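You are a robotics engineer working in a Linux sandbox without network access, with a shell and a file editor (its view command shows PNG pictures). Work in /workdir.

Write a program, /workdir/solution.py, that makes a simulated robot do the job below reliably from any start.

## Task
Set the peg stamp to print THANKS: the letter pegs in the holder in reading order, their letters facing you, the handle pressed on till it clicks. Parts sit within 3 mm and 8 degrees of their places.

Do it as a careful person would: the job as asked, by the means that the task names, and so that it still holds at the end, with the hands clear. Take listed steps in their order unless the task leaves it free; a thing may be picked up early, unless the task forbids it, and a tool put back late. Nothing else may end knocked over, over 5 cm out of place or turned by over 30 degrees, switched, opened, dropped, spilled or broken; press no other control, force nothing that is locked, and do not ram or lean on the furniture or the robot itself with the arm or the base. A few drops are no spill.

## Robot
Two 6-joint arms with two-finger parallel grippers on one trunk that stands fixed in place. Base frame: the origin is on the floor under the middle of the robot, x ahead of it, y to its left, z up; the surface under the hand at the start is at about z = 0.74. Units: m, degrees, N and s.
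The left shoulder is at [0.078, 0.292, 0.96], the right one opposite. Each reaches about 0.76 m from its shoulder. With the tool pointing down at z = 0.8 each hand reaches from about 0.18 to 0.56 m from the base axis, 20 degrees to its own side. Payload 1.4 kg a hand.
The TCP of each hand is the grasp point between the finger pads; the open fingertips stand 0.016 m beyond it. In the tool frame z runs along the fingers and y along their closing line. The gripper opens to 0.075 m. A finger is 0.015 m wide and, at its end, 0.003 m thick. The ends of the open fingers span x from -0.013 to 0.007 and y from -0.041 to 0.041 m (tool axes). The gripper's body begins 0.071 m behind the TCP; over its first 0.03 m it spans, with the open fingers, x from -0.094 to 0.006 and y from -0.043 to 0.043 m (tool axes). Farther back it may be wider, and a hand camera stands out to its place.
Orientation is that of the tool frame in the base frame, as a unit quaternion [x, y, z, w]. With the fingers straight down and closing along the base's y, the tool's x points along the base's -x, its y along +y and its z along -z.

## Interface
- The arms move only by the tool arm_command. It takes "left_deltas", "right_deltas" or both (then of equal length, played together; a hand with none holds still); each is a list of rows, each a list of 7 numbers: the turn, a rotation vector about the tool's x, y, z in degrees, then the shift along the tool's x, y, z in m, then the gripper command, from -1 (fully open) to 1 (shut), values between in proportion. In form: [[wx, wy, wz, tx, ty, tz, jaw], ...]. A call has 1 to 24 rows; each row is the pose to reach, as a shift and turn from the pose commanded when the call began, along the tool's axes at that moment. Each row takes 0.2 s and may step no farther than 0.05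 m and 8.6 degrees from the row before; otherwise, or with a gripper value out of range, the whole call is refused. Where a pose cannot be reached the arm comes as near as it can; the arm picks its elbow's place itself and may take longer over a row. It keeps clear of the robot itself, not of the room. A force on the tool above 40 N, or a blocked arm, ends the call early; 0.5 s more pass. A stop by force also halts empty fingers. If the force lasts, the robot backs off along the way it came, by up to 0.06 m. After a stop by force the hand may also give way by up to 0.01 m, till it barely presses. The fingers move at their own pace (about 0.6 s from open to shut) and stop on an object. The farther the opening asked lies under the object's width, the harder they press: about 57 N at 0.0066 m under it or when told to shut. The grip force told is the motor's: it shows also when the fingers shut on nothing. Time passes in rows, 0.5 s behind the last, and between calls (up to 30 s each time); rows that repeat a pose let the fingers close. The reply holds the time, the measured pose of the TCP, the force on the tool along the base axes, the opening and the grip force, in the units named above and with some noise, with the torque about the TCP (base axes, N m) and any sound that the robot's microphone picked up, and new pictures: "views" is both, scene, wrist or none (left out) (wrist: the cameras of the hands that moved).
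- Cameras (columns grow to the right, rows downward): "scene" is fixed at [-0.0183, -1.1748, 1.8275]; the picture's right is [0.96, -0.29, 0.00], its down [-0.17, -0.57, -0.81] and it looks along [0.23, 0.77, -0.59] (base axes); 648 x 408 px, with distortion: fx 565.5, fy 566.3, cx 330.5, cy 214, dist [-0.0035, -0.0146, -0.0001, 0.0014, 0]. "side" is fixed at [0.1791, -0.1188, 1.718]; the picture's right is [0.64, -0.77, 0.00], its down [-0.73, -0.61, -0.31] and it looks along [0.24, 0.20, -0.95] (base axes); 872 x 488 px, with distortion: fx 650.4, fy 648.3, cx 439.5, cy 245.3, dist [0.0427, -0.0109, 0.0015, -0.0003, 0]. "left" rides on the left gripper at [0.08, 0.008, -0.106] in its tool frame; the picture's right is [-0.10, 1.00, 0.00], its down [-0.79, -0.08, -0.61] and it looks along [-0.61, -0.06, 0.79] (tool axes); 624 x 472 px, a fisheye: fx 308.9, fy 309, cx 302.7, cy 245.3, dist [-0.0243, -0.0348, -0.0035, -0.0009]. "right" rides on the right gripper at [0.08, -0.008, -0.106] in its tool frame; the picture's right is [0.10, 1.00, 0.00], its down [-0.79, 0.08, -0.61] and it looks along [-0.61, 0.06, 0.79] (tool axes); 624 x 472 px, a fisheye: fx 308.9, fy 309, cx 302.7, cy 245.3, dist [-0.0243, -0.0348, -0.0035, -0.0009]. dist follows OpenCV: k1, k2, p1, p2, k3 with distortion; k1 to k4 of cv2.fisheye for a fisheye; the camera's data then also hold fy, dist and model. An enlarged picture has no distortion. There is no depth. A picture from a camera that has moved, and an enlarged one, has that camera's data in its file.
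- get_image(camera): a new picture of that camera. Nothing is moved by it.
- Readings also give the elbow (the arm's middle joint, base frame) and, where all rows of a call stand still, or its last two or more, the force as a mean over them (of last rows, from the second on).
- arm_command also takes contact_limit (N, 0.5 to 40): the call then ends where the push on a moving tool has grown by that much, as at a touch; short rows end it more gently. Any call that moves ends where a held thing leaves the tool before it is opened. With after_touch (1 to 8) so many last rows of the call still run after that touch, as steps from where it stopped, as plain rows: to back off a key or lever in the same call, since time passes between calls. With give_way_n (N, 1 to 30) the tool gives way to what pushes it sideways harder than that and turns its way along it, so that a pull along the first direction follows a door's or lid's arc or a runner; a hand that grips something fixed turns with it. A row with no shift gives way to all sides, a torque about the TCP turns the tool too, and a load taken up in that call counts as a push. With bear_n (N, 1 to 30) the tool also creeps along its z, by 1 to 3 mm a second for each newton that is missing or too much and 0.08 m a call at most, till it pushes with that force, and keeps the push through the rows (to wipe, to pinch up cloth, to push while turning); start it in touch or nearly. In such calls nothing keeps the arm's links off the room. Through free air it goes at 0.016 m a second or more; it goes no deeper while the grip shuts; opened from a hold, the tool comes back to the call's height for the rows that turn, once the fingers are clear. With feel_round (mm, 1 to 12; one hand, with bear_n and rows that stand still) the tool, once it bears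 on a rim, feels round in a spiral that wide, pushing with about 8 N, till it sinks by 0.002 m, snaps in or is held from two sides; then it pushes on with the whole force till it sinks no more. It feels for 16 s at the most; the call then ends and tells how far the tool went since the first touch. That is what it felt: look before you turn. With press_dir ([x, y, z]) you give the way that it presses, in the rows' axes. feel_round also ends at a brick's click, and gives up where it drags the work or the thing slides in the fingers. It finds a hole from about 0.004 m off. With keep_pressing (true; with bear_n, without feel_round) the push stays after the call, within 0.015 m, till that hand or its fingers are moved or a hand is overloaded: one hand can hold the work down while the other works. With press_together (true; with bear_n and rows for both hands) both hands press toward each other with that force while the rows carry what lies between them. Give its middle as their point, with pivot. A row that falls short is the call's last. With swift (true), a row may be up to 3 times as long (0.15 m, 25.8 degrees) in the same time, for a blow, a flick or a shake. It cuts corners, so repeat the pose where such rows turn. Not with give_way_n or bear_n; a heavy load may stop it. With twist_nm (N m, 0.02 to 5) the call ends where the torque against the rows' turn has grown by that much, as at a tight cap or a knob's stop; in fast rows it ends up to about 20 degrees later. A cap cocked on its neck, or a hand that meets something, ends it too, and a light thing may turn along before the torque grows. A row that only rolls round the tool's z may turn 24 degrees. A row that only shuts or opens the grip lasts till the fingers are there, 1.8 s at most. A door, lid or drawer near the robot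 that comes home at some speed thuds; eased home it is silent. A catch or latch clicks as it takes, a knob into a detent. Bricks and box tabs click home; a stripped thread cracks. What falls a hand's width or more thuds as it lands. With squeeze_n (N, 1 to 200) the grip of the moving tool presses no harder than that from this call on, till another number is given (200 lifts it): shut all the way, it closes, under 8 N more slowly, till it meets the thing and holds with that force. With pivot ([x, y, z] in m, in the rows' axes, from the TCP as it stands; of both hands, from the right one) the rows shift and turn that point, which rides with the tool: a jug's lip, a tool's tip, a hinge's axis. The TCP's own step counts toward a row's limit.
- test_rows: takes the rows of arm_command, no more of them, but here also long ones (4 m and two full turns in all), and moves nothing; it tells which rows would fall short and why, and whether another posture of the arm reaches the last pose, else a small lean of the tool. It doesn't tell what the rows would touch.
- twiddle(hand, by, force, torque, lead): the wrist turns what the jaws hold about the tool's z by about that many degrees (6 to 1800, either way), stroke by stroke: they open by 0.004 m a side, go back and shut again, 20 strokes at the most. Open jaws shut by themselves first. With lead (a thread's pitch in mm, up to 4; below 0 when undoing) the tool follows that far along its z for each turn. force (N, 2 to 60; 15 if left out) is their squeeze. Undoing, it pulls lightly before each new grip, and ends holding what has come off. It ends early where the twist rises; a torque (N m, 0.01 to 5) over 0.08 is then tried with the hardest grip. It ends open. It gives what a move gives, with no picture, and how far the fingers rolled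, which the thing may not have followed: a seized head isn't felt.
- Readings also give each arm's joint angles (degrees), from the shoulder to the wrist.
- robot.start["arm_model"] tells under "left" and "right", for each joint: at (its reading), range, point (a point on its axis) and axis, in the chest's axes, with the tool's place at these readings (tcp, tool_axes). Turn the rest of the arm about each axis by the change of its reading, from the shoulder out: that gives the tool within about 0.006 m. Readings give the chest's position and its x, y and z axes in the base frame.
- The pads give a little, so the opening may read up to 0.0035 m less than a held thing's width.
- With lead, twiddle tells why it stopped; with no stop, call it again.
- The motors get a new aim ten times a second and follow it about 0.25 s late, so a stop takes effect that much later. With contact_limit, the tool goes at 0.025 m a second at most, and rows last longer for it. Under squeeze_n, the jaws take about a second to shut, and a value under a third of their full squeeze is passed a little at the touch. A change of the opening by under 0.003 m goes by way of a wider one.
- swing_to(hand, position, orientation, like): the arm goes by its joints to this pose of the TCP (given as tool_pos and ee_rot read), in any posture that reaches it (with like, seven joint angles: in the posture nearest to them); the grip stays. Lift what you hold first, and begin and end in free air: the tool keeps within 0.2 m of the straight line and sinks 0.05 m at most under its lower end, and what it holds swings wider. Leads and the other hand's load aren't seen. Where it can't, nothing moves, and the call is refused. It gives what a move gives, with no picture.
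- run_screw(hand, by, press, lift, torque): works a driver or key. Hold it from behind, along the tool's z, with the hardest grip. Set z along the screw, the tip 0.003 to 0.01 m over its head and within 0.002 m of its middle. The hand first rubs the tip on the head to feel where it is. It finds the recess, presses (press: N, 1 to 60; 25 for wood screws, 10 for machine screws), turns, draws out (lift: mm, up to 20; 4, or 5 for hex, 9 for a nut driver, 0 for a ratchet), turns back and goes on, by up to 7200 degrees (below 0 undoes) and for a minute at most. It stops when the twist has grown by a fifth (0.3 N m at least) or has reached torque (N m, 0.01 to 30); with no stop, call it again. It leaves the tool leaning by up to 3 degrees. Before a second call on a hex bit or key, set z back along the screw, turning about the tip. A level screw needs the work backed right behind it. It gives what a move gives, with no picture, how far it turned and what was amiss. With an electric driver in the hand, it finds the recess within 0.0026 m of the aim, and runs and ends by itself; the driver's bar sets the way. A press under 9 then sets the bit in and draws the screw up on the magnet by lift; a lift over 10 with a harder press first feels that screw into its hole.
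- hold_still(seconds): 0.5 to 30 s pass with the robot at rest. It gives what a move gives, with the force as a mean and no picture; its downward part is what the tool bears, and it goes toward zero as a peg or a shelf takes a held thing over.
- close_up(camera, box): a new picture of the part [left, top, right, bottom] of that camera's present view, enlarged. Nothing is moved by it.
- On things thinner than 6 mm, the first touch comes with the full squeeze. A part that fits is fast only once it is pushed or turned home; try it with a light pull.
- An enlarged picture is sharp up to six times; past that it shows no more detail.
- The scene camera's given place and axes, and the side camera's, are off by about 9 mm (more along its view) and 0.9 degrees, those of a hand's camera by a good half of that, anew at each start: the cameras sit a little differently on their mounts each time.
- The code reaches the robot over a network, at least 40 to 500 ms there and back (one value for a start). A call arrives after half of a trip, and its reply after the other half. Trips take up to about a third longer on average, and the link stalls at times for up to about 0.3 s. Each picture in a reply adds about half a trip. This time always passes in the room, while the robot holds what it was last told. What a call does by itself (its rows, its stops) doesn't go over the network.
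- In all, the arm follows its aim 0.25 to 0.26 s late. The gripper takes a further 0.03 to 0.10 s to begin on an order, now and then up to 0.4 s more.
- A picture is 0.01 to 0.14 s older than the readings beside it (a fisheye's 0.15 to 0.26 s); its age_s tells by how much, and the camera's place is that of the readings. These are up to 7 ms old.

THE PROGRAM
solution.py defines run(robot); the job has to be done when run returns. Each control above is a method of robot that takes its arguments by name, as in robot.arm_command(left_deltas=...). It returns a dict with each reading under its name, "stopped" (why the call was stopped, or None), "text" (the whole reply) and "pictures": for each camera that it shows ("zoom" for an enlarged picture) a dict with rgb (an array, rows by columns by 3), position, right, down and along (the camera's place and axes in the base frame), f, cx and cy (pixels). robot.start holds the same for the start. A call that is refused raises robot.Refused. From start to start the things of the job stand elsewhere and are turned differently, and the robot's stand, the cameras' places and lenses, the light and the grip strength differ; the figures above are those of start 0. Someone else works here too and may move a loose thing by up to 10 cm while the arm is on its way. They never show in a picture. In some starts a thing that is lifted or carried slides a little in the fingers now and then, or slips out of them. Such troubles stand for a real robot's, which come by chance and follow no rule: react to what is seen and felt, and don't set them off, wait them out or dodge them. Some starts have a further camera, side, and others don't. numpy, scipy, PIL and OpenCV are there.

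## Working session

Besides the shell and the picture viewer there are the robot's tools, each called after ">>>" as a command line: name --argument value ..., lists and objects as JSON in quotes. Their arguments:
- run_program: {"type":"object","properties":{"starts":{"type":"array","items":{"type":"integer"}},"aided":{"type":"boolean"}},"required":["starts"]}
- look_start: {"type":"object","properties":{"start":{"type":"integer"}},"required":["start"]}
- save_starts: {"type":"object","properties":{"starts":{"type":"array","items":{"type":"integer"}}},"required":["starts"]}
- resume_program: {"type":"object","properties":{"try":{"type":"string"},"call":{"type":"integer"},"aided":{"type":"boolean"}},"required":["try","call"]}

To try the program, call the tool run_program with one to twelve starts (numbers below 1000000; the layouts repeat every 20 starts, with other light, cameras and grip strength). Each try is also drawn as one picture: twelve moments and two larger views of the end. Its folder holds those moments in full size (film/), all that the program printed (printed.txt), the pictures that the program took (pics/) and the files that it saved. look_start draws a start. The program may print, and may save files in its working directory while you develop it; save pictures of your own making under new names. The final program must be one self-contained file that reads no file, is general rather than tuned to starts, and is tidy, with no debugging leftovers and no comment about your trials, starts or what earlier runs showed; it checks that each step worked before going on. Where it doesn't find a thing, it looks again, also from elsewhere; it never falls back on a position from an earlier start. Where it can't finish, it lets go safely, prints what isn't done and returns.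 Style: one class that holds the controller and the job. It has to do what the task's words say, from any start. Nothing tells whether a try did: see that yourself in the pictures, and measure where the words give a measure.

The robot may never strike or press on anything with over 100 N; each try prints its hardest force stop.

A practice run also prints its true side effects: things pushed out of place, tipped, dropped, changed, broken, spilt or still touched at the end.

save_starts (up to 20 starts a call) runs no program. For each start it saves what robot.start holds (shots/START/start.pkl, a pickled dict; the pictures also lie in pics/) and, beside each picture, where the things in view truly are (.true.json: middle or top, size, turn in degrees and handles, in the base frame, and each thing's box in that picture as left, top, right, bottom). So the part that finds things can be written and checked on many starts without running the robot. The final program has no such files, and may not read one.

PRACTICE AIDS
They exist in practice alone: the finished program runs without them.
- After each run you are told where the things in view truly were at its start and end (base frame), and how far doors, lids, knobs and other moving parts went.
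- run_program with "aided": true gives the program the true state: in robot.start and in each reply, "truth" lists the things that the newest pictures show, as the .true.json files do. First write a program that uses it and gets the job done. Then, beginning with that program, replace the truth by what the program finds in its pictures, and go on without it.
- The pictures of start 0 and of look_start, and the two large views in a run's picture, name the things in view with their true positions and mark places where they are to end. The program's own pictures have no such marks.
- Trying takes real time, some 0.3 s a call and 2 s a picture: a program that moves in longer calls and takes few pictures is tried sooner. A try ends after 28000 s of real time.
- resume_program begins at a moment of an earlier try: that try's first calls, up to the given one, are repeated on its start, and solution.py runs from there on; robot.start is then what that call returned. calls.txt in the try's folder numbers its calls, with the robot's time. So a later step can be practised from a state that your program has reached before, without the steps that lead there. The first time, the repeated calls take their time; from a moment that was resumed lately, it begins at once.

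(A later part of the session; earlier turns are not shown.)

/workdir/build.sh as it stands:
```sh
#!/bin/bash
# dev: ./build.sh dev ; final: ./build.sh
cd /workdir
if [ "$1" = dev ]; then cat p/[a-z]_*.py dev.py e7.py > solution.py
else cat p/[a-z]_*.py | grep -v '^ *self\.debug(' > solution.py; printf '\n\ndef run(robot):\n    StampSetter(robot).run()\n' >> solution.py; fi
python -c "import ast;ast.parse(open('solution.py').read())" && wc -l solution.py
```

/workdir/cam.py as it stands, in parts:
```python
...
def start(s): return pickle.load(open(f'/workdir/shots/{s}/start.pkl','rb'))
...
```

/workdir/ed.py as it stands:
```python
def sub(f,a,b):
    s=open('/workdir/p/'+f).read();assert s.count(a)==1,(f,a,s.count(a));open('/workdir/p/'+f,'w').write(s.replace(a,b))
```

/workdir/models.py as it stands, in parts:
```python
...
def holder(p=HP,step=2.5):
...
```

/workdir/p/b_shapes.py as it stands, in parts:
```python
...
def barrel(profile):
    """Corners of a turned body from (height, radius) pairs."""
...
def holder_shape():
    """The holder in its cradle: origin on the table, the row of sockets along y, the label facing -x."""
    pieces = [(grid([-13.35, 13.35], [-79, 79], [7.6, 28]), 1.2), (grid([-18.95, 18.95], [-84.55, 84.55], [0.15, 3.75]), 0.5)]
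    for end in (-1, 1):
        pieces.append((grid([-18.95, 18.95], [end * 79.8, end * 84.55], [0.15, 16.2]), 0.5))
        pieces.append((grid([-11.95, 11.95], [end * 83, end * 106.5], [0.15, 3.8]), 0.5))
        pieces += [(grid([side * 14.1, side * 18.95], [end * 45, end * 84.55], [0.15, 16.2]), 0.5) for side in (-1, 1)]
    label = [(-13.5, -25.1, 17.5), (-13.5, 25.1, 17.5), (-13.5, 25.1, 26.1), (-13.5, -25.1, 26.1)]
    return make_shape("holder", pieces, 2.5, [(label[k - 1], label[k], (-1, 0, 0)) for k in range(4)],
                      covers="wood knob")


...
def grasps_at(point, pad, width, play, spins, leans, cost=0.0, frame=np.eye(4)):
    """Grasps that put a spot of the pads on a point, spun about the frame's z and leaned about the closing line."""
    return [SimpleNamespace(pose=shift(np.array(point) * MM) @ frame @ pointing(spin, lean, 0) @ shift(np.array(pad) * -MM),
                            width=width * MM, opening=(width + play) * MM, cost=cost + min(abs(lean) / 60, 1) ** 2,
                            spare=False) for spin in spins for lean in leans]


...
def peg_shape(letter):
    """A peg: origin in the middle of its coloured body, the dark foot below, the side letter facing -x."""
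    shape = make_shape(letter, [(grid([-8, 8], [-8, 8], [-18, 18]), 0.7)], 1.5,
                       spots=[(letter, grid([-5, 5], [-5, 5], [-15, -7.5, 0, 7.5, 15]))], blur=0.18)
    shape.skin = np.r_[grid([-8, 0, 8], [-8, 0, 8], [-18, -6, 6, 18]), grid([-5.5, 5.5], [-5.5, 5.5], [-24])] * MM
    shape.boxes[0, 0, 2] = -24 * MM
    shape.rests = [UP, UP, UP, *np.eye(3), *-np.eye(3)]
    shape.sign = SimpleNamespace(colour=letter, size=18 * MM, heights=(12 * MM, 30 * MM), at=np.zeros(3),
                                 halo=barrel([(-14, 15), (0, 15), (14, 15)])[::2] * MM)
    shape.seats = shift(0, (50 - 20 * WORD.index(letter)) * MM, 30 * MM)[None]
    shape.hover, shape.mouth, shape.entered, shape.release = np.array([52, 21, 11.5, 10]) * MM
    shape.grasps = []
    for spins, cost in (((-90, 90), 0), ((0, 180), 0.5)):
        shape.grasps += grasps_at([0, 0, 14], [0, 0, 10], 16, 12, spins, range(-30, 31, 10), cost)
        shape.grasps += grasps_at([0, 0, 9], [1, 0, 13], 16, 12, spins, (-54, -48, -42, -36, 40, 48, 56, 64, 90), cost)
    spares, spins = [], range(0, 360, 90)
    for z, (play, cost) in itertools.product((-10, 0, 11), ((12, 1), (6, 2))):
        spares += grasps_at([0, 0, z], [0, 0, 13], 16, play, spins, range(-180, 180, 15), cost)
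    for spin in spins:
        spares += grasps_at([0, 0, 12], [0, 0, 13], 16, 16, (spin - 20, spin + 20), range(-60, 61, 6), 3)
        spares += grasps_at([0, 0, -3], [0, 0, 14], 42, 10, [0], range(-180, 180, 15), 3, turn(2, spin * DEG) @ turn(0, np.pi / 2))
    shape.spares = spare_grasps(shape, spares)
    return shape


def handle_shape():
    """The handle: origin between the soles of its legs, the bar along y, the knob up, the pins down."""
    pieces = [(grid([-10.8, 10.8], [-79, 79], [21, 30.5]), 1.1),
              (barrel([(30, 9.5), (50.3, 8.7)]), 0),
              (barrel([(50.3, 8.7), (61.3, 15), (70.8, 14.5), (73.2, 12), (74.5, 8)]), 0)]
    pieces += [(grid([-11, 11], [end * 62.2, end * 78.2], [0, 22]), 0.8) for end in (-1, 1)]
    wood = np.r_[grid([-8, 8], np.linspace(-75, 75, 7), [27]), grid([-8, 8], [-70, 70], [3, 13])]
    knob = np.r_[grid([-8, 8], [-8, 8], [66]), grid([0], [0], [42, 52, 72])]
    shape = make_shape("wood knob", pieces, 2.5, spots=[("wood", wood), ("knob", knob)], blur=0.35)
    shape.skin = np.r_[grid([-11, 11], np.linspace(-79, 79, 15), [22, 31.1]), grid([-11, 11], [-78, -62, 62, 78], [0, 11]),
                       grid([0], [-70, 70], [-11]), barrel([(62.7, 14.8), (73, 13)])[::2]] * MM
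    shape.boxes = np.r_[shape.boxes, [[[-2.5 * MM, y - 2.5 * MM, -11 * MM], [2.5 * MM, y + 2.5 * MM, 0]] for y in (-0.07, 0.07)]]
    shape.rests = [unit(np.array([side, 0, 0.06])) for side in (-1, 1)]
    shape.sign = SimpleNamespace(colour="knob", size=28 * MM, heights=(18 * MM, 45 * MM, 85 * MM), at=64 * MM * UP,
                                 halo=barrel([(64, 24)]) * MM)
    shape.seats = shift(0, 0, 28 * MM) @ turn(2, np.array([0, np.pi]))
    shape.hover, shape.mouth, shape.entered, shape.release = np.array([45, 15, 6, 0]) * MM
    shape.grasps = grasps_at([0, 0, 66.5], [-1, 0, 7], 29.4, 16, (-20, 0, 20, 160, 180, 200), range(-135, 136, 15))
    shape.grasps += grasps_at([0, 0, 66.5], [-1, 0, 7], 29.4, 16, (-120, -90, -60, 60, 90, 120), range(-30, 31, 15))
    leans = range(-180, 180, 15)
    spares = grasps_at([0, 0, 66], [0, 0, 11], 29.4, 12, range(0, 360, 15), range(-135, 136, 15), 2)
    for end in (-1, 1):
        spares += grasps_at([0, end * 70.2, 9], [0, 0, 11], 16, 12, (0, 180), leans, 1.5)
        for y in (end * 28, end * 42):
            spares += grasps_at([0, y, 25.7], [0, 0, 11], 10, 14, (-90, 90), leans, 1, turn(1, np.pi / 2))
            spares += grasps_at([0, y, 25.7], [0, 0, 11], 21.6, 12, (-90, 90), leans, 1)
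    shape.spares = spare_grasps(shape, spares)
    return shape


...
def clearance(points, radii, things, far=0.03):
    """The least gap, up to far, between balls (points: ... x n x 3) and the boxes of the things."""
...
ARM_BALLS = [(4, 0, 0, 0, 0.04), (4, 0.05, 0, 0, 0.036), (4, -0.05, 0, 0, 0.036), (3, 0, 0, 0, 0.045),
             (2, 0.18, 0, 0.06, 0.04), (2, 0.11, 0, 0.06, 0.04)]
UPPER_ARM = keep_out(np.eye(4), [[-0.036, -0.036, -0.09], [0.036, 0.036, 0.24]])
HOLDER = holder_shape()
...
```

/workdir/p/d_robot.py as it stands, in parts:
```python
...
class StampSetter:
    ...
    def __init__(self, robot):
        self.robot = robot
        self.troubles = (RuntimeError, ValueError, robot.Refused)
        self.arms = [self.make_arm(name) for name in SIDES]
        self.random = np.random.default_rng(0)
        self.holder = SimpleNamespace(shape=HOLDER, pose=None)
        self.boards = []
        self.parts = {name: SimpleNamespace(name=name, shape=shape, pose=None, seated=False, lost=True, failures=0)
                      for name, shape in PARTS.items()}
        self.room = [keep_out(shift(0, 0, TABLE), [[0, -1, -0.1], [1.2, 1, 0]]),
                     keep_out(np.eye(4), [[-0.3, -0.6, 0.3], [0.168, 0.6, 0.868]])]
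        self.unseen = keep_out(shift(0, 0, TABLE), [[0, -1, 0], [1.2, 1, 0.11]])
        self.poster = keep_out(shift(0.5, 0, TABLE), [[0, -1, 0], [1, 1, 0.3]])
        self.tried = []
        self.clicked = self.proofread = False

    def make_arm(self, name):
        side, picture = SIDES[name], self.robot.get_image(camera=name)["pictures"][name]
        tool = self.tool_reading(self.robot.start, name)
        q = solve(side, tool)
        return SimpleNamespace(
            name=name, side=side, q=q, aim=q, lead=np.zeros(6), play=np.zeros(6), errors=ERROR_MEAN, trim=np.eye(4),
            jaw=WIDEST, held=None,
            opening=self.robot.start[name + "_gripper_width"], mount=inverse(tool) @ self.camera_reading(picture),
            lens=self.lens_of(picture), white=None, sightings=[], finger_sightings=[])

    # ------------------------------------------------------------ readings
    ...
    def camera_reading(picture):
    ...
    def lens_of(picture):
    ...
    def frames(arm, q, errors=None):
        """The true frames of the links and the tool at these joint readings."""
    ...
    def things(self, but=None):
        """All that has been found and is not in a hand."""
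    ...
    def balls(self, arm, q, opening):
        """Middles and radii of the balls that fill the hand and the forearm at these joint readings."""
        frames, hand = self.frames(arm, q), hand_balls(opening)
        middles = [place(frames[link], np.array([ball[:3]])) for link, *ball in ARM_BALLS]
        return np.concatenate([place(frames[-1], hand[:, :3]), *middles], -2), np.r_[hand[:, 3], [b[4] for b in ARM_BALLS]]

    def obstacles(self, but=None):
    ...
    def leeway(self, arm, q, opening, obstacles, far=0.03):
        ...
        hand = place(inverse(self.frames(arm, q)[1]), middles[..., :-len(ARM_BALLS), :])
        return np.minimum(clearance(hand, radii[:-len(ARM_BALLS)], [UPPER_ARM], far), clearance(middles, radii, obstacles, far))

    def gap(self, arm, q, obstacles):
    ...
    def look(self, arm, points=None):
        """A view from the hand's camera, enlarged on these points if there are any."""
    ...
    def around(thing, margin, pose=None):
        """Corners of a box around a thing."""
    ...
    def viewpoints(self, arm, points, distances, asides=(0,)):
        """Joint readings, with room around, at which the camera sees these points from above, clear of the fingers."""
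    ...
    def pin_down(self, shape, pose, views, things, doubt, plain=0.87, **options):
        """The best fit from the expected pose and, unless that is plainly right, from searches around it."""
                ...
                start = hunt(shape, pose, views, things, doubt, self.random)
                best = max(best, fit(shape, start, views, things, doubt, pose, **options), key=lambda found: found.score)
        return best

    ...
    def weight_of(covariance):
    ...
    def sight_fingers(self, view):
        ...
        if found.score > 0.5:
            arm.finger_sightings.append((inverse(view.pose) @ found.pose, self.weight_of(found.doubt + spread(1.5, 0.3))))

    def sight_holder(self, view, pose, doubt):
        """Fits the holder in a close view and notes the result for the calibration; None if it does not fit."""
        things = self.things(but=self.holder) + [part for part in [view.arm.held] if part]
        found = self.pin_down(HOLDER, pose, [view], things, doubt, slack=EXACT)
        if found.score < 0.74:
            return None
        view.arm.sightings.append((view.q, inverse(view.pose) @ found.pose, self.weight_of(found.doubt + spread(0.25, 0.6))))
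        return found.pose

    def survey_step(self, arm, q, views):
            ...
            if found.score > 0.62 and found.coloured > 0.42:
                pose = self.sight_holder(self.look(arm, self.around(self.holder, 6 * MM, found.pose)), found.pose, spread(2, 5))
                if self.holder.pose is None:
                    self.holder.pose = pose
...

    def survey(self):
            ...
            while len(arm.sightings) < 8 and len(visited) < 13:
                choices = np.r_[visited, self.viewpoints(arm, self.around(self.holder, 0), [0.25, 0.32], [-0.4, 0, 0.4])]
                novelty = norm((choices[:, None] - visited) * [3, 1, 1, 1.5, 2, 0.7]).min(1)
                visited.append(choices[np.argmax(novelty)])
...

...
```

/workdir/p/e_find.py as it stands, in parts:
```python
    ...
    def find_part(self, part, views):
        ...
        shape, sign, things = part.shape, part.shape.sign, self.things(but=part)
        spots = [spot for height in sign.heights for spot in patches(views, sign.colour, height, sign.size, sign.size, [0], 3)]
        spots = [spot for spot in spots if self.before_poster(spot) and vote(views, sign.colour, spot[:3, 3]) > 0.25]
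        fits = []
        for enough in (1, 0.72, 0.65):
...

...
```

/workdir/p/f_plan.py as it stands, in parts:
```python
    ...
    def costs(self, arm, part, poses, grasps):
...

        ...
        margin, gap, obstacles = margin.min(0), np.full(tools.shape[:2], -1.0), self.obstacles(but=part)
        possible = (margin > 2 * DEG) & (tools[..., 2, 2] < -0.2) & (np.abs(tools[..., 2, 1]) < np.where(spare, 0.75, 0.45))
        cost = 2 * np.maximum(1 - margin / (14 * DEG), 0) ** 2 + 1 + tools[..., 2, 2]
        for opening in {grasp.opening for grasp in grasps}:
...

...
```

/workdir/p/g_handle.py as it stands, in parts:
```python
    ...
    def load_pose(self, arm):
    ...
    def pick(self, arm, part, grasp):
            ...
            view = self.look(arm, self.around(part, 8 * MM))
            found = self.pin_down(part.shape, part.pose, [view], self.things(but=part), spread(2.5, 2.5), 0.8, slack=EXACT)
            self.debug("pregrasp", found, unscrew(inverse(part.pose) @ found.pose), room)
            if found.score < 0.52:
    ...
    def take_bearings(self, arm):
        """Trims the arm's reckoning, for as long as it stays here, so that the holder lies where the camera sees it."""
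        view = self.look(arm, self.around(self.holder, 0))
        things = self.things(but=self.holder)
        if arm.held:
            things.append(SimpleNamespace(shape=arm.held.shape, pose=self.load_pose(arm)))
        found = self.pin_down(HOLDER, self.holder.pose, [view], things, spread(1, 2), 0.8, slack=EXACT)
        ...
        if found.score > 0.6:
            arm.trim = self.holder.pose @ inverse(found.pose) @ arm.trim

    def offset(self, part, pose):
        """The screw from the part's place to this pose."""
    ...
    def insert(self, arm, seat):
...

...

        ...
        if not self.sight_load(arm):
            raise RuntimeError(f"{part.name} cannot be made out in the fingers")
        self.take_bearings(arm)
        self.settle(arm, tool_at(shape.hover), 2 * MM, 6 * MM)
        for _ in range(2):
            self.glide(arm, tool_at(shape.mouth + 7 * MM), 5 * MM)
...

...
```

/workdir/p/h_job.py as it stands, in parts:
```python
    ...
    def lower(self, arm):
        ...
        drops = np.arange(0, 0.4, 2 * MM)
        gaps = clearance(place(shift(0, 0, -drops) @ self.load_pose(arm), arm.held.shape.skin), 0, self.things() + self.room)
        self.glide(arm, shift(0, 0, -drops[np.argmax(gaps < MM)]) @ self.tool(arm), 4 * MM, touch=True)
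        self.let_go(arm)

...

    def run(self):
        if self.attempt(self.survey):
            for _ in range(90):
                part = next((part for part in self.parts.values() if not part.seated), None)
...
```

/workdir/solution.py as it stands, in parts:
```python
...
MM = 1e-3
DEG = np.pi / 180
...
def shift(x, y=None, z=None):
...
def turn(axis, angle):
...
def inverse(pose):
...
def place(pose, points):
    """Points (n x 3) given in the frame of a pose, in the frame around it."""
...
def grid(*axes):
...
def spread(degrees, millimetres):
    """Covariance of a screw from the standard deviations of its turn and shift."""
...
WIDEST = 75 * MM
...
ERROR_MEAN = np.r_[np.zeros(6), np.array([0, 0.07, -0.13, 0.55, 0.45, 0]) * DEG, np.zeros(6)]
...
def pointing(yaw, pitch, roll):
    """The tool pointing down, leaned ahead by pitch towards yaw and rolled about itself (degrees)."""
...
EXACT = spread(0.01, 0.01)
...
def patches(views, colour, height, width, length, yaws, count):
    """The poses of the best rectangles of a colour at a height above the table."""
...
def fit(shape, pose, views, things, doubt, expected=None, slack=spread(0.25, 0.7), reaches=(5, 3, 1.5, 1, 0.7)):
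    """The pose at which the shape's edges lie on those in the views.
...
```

View /workdir/v/m.png

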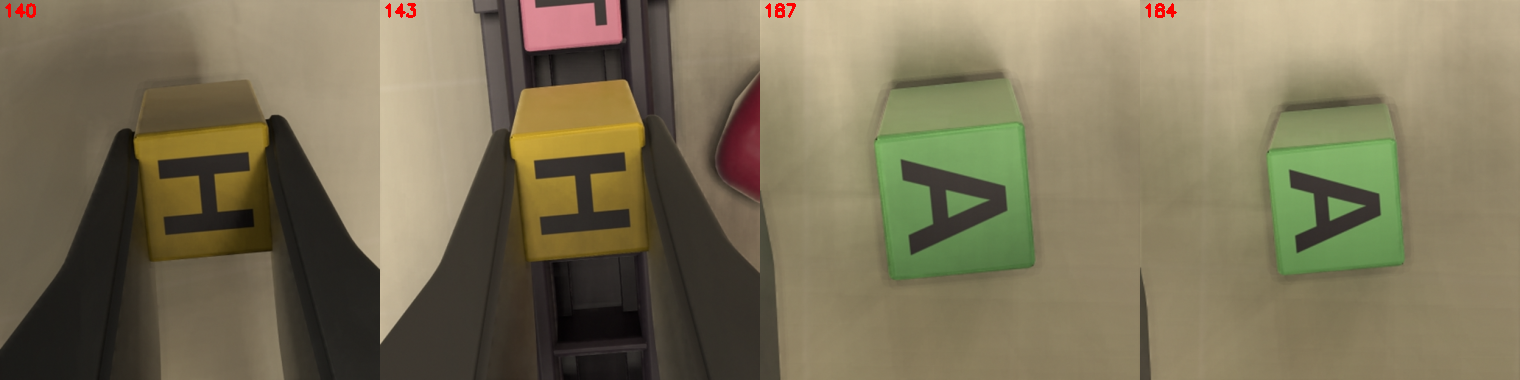

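```bash
cd /workdir; python - <<'E'
from ed import sub
sub('g_handle.py','''        """Trims the arm's reckoning, for as long as it stays here, so that the holder lies where the camera sees it."""
''','''        """Trims the arm's reckoning, for as long as it stays here, so that the holder lies where the camera sees it.

        Tells whether the holder is there.
        """
''')
sub('g_handle.py','''            arm.trim = self.holder.pose @ inverse(found.pose) @ arm.trim
''','''            arm.trim = self.holder.pose @ inverse(found.pose) @ arm.trim
        return found.score > 0.35
''')
sub('g_handle.py','''in the fingers")
        self.take_bearings(arm)
''','''in the fingers")
        if not self.take_bearings(arm):
            raise RuntimeError("the holder is not as it was")
''')
sub('b_shapes.py','''    pieces = [(grid([-13.35, 13.35], [-79, 79], [7.6, 28]), 1.2), (grid([-18.95, 18.95], [-84.55, 84.55], [0.15, 3.75]), 0.5)]
''','''    pieces = [(grid([-13.35, 13.35], [-79, 79], [7.6, 28]), 1.2),
              (grid([-18.95, 18.95], [-84.55, 84.55], [0.15, 3.75]), 0.5)]
''')
sub('b_shapes.py','''    return [SimpleNamespace(pose=shift(np.array(point) * MM) @ frame @ pointing(spin, lean, 0) @ shift(np.array(pad) * -MM),
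                            width=width * MM, opening=(width + play) * MM, cost=cost + min(abs(lean) / 60, 1) ** 2,
                            spare=False) for spin in spins for lean in leans]
''','''    spot, to_tcp = shift(np.array(point) * MM) @ frame, shift(np.array(pad) * -MM)
    return [SimpleNamespace(pose=spot @ pointing(spin, lean, 0) @ to_tcp, width=width * MM, opening=(width + play) * MM,
                            cost=cost + min(abs(lean) / 60, 1) ** 2, spare=False) for spin in spins for lean in leans]
''')
sub('b_shapes.py','''        spares += grasps_at([0, 0, -3], [0, 0, 14], 42, 10, [0], range(-180, 180, 15), 3, turn(2, spin * DEG) @ turn(0, np.pi / 2))
''','''        lengthwise = turn(2, spin * DEG) @ turn(0, np.pi / 2)
        spares += grasps_at([0, 0, -3], [0, 0, 14], 42, 10, [0], range(-180, 180, 15), 3, lengthwise)
''')
sub('b_shapes.py','''    shape.skin = np.r_[grid([-11, 11], np.linspace(-79, 79, 15), [22, 31.1]), grid([-11, 11], [-78, -62, 62, 78], [0, 11]),
                       grid([0], [-70, 70], [-11]), barrel([(62.7, 14.8), (73, 13)])[::2]] * MM
    shape.boxes = np.r_[shape.boxes, [[[-2.5 * MM, y - 2.5 * MM, -11 * MM], [2.5 * MM, y + 2.5 * MM, 0]] for y in (-0.07, 0.07)]]
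''','''    shape.skin = np.r_[grid([-11, 11], np.linspace(-79, 79, 15), [22, 31.1]),
                       grid([-11, 11], [-78, -62, 62, 78], [0, 11]),
                       grid([0], [-70, 70], [-11]), barrel([(62.7, 14.8), (73, 13)])[::2]] * MM
    pins = np.array([[[-2.5, y - 2.5, -11], [2.5, y + 2.5, 0]] for y in (-70, 70)]) * MM
    shape.boxes = np.r_[shape.boxes, pins]
''')
sub('d_robot.py','''        return np.concatenate([place(frames[-1], hand[:, :3]), *middles], -2), np.r_[hand[:, 3], [b[4] for b in ARM_BALLS]]
''','''        radii = np.r_[hand[:, 3], [ball[4] for ball in ARM_BALLS]]
        return np.concatenate([place(frames[-1], hand[:, :3]), *middles], -2), radii
''')
sub('d_robot.py','''        return np.minimum(clearance(hand, radii[:-len(ARM_BALLS)], [UPPER_ARM], far), clearance(middles, radii, obstacles, far))
''','''        own = clearance(hand, radii[:-len(ARM_BALLS)], [UPPER_ARM], far)
        return np.minimum(own, clearance(middles, radii, obstacles, far))
''')
sub('d_robot.py','''                best = max(best, fit(shape, start, views, things, doubt, pose, **options), key=lambda found: found.score)
''','''                found = fit(shape, start, views, things, doubt, pose, **options)
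                best = found if found.score > best.score else best
''')
sub('d_robot.py','''            arm.finger_sightings.append((inverse(view.pose) @ found.pose, self.weight_of(found.doubt + spread(1.5, 0.3))))
''','''            weight = self.weight_of(found.doubt + spread(1.5, 0.3))
            arm.finger_sightings.append((inverse(view.pose) @ found.pose, weight))
''')
sub('d_robot.py','''        view.arm.sightings.append((view.q, inverse(view.pose) @ found.pose, self.weight_of(found.doubt + spread(0.25, 0.6))))
''','''        weight = self.weight_of(found.doubt + spread(0.25, 0.6))
        view.arm.sightings.append((view.q, inverse(view.pose) @ found.pose, weight))
''')
sub('d_robot.py','''                pose = self.sight_holder(self.look(arm, self.around(self.holder, 6 * MM, found.pose)), found.pose, spread(2, 5))
''','''                close = self.look(arm, self.around(self.holder, 6 * MM, found.pose))
                pose = self.sight_holder(close, found.pose, spread(2, 5))
''')
sub('d_robot.py','''                choices = np.r_[visited, self.viewpoints(arm, self.around(self.holder, 0), [0.25, 0.32], [-0.4, 0, 0.4])]
''','''                choices = self.viewpoints(arm, self.around(self.holder, 0), [0.25, 0.32], [-0.4, 0, 0.4])
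                choices = np.r_[visited, choices]
''')
sub('d_robot.py','''        things = self.things(but=self.holder) + [part for part in [view.arm.held] if part]
        found = self.pin_down(HOLDER, pose, [view], things, doubt, slack=EXACT)
''','''        found = self.pin_down(HOLDER, pose, [view], [], doubt, slack=EXACT)
''')
sub('d_robot.py','''            name=name, side=side, q=q, aim=q, lead=np.zeros(6), play=np.zeros(6), errors=ERROR_MEAN, trim=np.eye(4),
            jaw=WIDEST, held=None,
            opening=self.robot.start[name + "_gripper_width"], mount=inverse(tool) @ self.camera_reading(picture),
            lens=self.lens_of(picture), white=None, sightings=[], finger_sightings=[])
''','''            name=name, side=side, q=q, aim=q, lead=np.zeros(6), play=np.zeros(6), errors=ERROR_MEAN, trim=np.eye(4),
            jaw=WIDEST, opening=self.robot.start[name + "_gripper_width"], force=np.zeros(3), held=None, grasp=None,
            mount=inverse(tool) @ self.camera_reading(picture), lens=self.lens_of(picture), white=None,
            sightings=[], finger_sightings=[])
''')
sub('d_robot.py','''        self.tried = []
''','''        self.plain = None
        self.tried = []
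''')
sub('e_find.py','''        spots = [spot for height in sign.heights for spot in patches(views, sign.colour, height, sign.size, sign.size, [0], 3)]
''','''        spots = [spot for height in sign.heights
                 for spot in patches(views, sign.colour, height, sign.size, sign.size, [0], 3)]
''')
sub('f_plan.py','''        possible = (margin > 2 * DEG) & (tools[..., 2, 2] < -0.2) & (np.abs(tools[..., 2, 1]) < np.where(spare, 0.75, 0.45))
''','''        level = np.abs(tools[..., 2, 1]) < np.where(spare, 0.75, 0.45)
        possible = (margin > 2 * DEG) & (tools[..., 2, 2] < -0.2) & level
''')
sub('g_handle.py','''            found = self.pin_down(part.shape, part.pose, [view], self.things(but=part), spread(2.5, 2.5), 0.8, slack=EXACT)
''','''            things = self.things(but=part)
            found = self.pin_down(part.shape, part.pose, [view], things, spread(2.5, 2.5), 0.8, slack=EXACT)
''')
sub('h_job.py','''        gaps = clearance(place(shift(0, 0, -drops) @ self.load_pose(arm), arm.held.shape.skin), 0, self.things() + self.room)
''','''        way = place(shift(0, 0, -drops) @ self.load_pose(arm), arm.held.shape.skin)
        gaps = clearance(way, 0, self.things() + self.room)
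''')
sub('h_job.py','''    def run(self):
''','''    def run(self):
        """Surveys the table, then works on the first part that is not yet home, until all are."""
''')
E
./build.sh; awk 'length>120{print FILENAME":"FNR": "length}' solution.py; grep -n -B3 -A1 "^# ----\|^    # ----" solution.py | grep -v "^--" | cut -c1-90 | awk 'NR<200' | grep -c ""; python - <<'E'
import re
s=open('/workdir/solution.py').read()
for m in re.finditer(r'\n+(    )?# -{20,} ([^\n]*)\n+',s): print(repr(m.group(0)[:8]),m.group(2),repr(m.group(0)[-3:]))
import ast
t=ast.parse(s)
names={n.id for n in ast.walk(t) if isinstance(n,ast.Name) and isinstance(n.ctx,ast.Load)}|{n.attr for n in ast.walk(t) if isinstance(n,ast.Attribute) and isinstance(n.ctx,ast.Load)}
for n in ast.walk(t):
    if isinstance(n,ast.FunctionDef):
        if n.name not in names: print('unused def',n.name)
        st={x.id for x in ast.walk(n) if isinstance(x,ast.Name) and isinstance(x.ctx,ast.Store)}|{a.arg for a in n.args.args}
        ld={x.id for x in ast.walk(n) if isinstance(x,ast.Name) and isinstance(x.ctx,ast.Load)}
        if st-ld-{'_','self'}: print('unused local',n.name,st-ld-{'_'})
for n in t.body:
    if isinstance(n,ast.Assign):
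        for x in n.targets:
            if x.id not in names: print('unused const',x.id)
E
```

```text
1658 solution.py
80
'\n\n\n# ---' poses (4 x 4 matrices, also stacked) ')\n\n'
'\n\n\n# ---' the arms 's\n\n'
'\n\n\n# ---' shapes (given in mm, kept in m) ')\n\n'
'\n# -----' pictures 's\n\n'
'\n\n\n# ---' the controller and the job 'b\n\n'
'\n\n    # ' readings 's\n\n'
'\n\n    # ' room to move 'e\n\n'
'\n\n    # ' moving 'g\n\n'
'\n\n    # ' looking 'g\n\n'
'\n\n    # ' calibrating 'g\n\n'
'\n\n    # ' finding things 's\n\n'
'\n\n    # ' planning 'g\n\n'
'\n    # -' measuring a part 't\n\n'
'\n\n    # ' picking up and putting down 'n\n\n'
'\n\n    # ' setting the stamp 'p\n\n'
'\n\n    # ' the job 'b\n\n'
unused def __init__
```

```bash
cd /workdir; python - <<'E'
from ed import sub
sub('d_robot.py','(RuntimeError, ValueError, robot.Refused)','(RuntimeError, ValueError, IndexError, robot.Refused)')
for f,n in (('b_shapes.py',3),('f_plan.py',2)):
    s=open('p/'+f).read().rstrip('\n')+'\n'*n;open('p/'+f,'w').write(s)
E
./build.sh; grep -n "debug\|truth\|open(" solution.py; tail -32 solution.py; cp solution.py v/final_a.py
```

```text
1661 solution.py
    def lower(self, arm):
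        """Lowers the held part onto whatever is under it, and lets go."""
        drops = np.arange(0, 0.4, 2 * MM)
        way = place(shift(0, 0, -drops) @ self.load_pose(arm), arm.held.shape.skin)
        gaps = clearance(way, 0, self.things() + self.room)
        self.glide(arm, shift(0, 0, -drops[np.argmax(gaps < MM)]) @ self.tool(arm), 4 * MM, touch=True)
        self.let_go(arm)

    def finish(self):
        """Frees the hands, takes them away from the work, and tells what is not done."""
        for arm in self.arms:
            for action in (self.set_aside, self.set_aside, self.lower):
                if arm.held:
                    self.attempt(action, arm)
        for arm in self.arms * 2:
            self.attempt(self.park, arm)
        missing = [part.name for part in self.parts.values() if not part.seated]
        print("Not done: " + ", ".join(missing) + " not in place." if missing else "The stamp is set to THANKS.")

    def run(self):
        """Surveys the table, then works on the first part that is not yet home, until all are."""
        if self.attempt(self.survey):
            for _ in range(90):
                part = next((part for part in self.parts.values() if not part.seated), None)
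                if part is None or part.failures > 9:
                    break
                part.failures += not self.attempt(self.step, part)
        self.finish()


def run(robot):
    StampSetter(robot).run()
```

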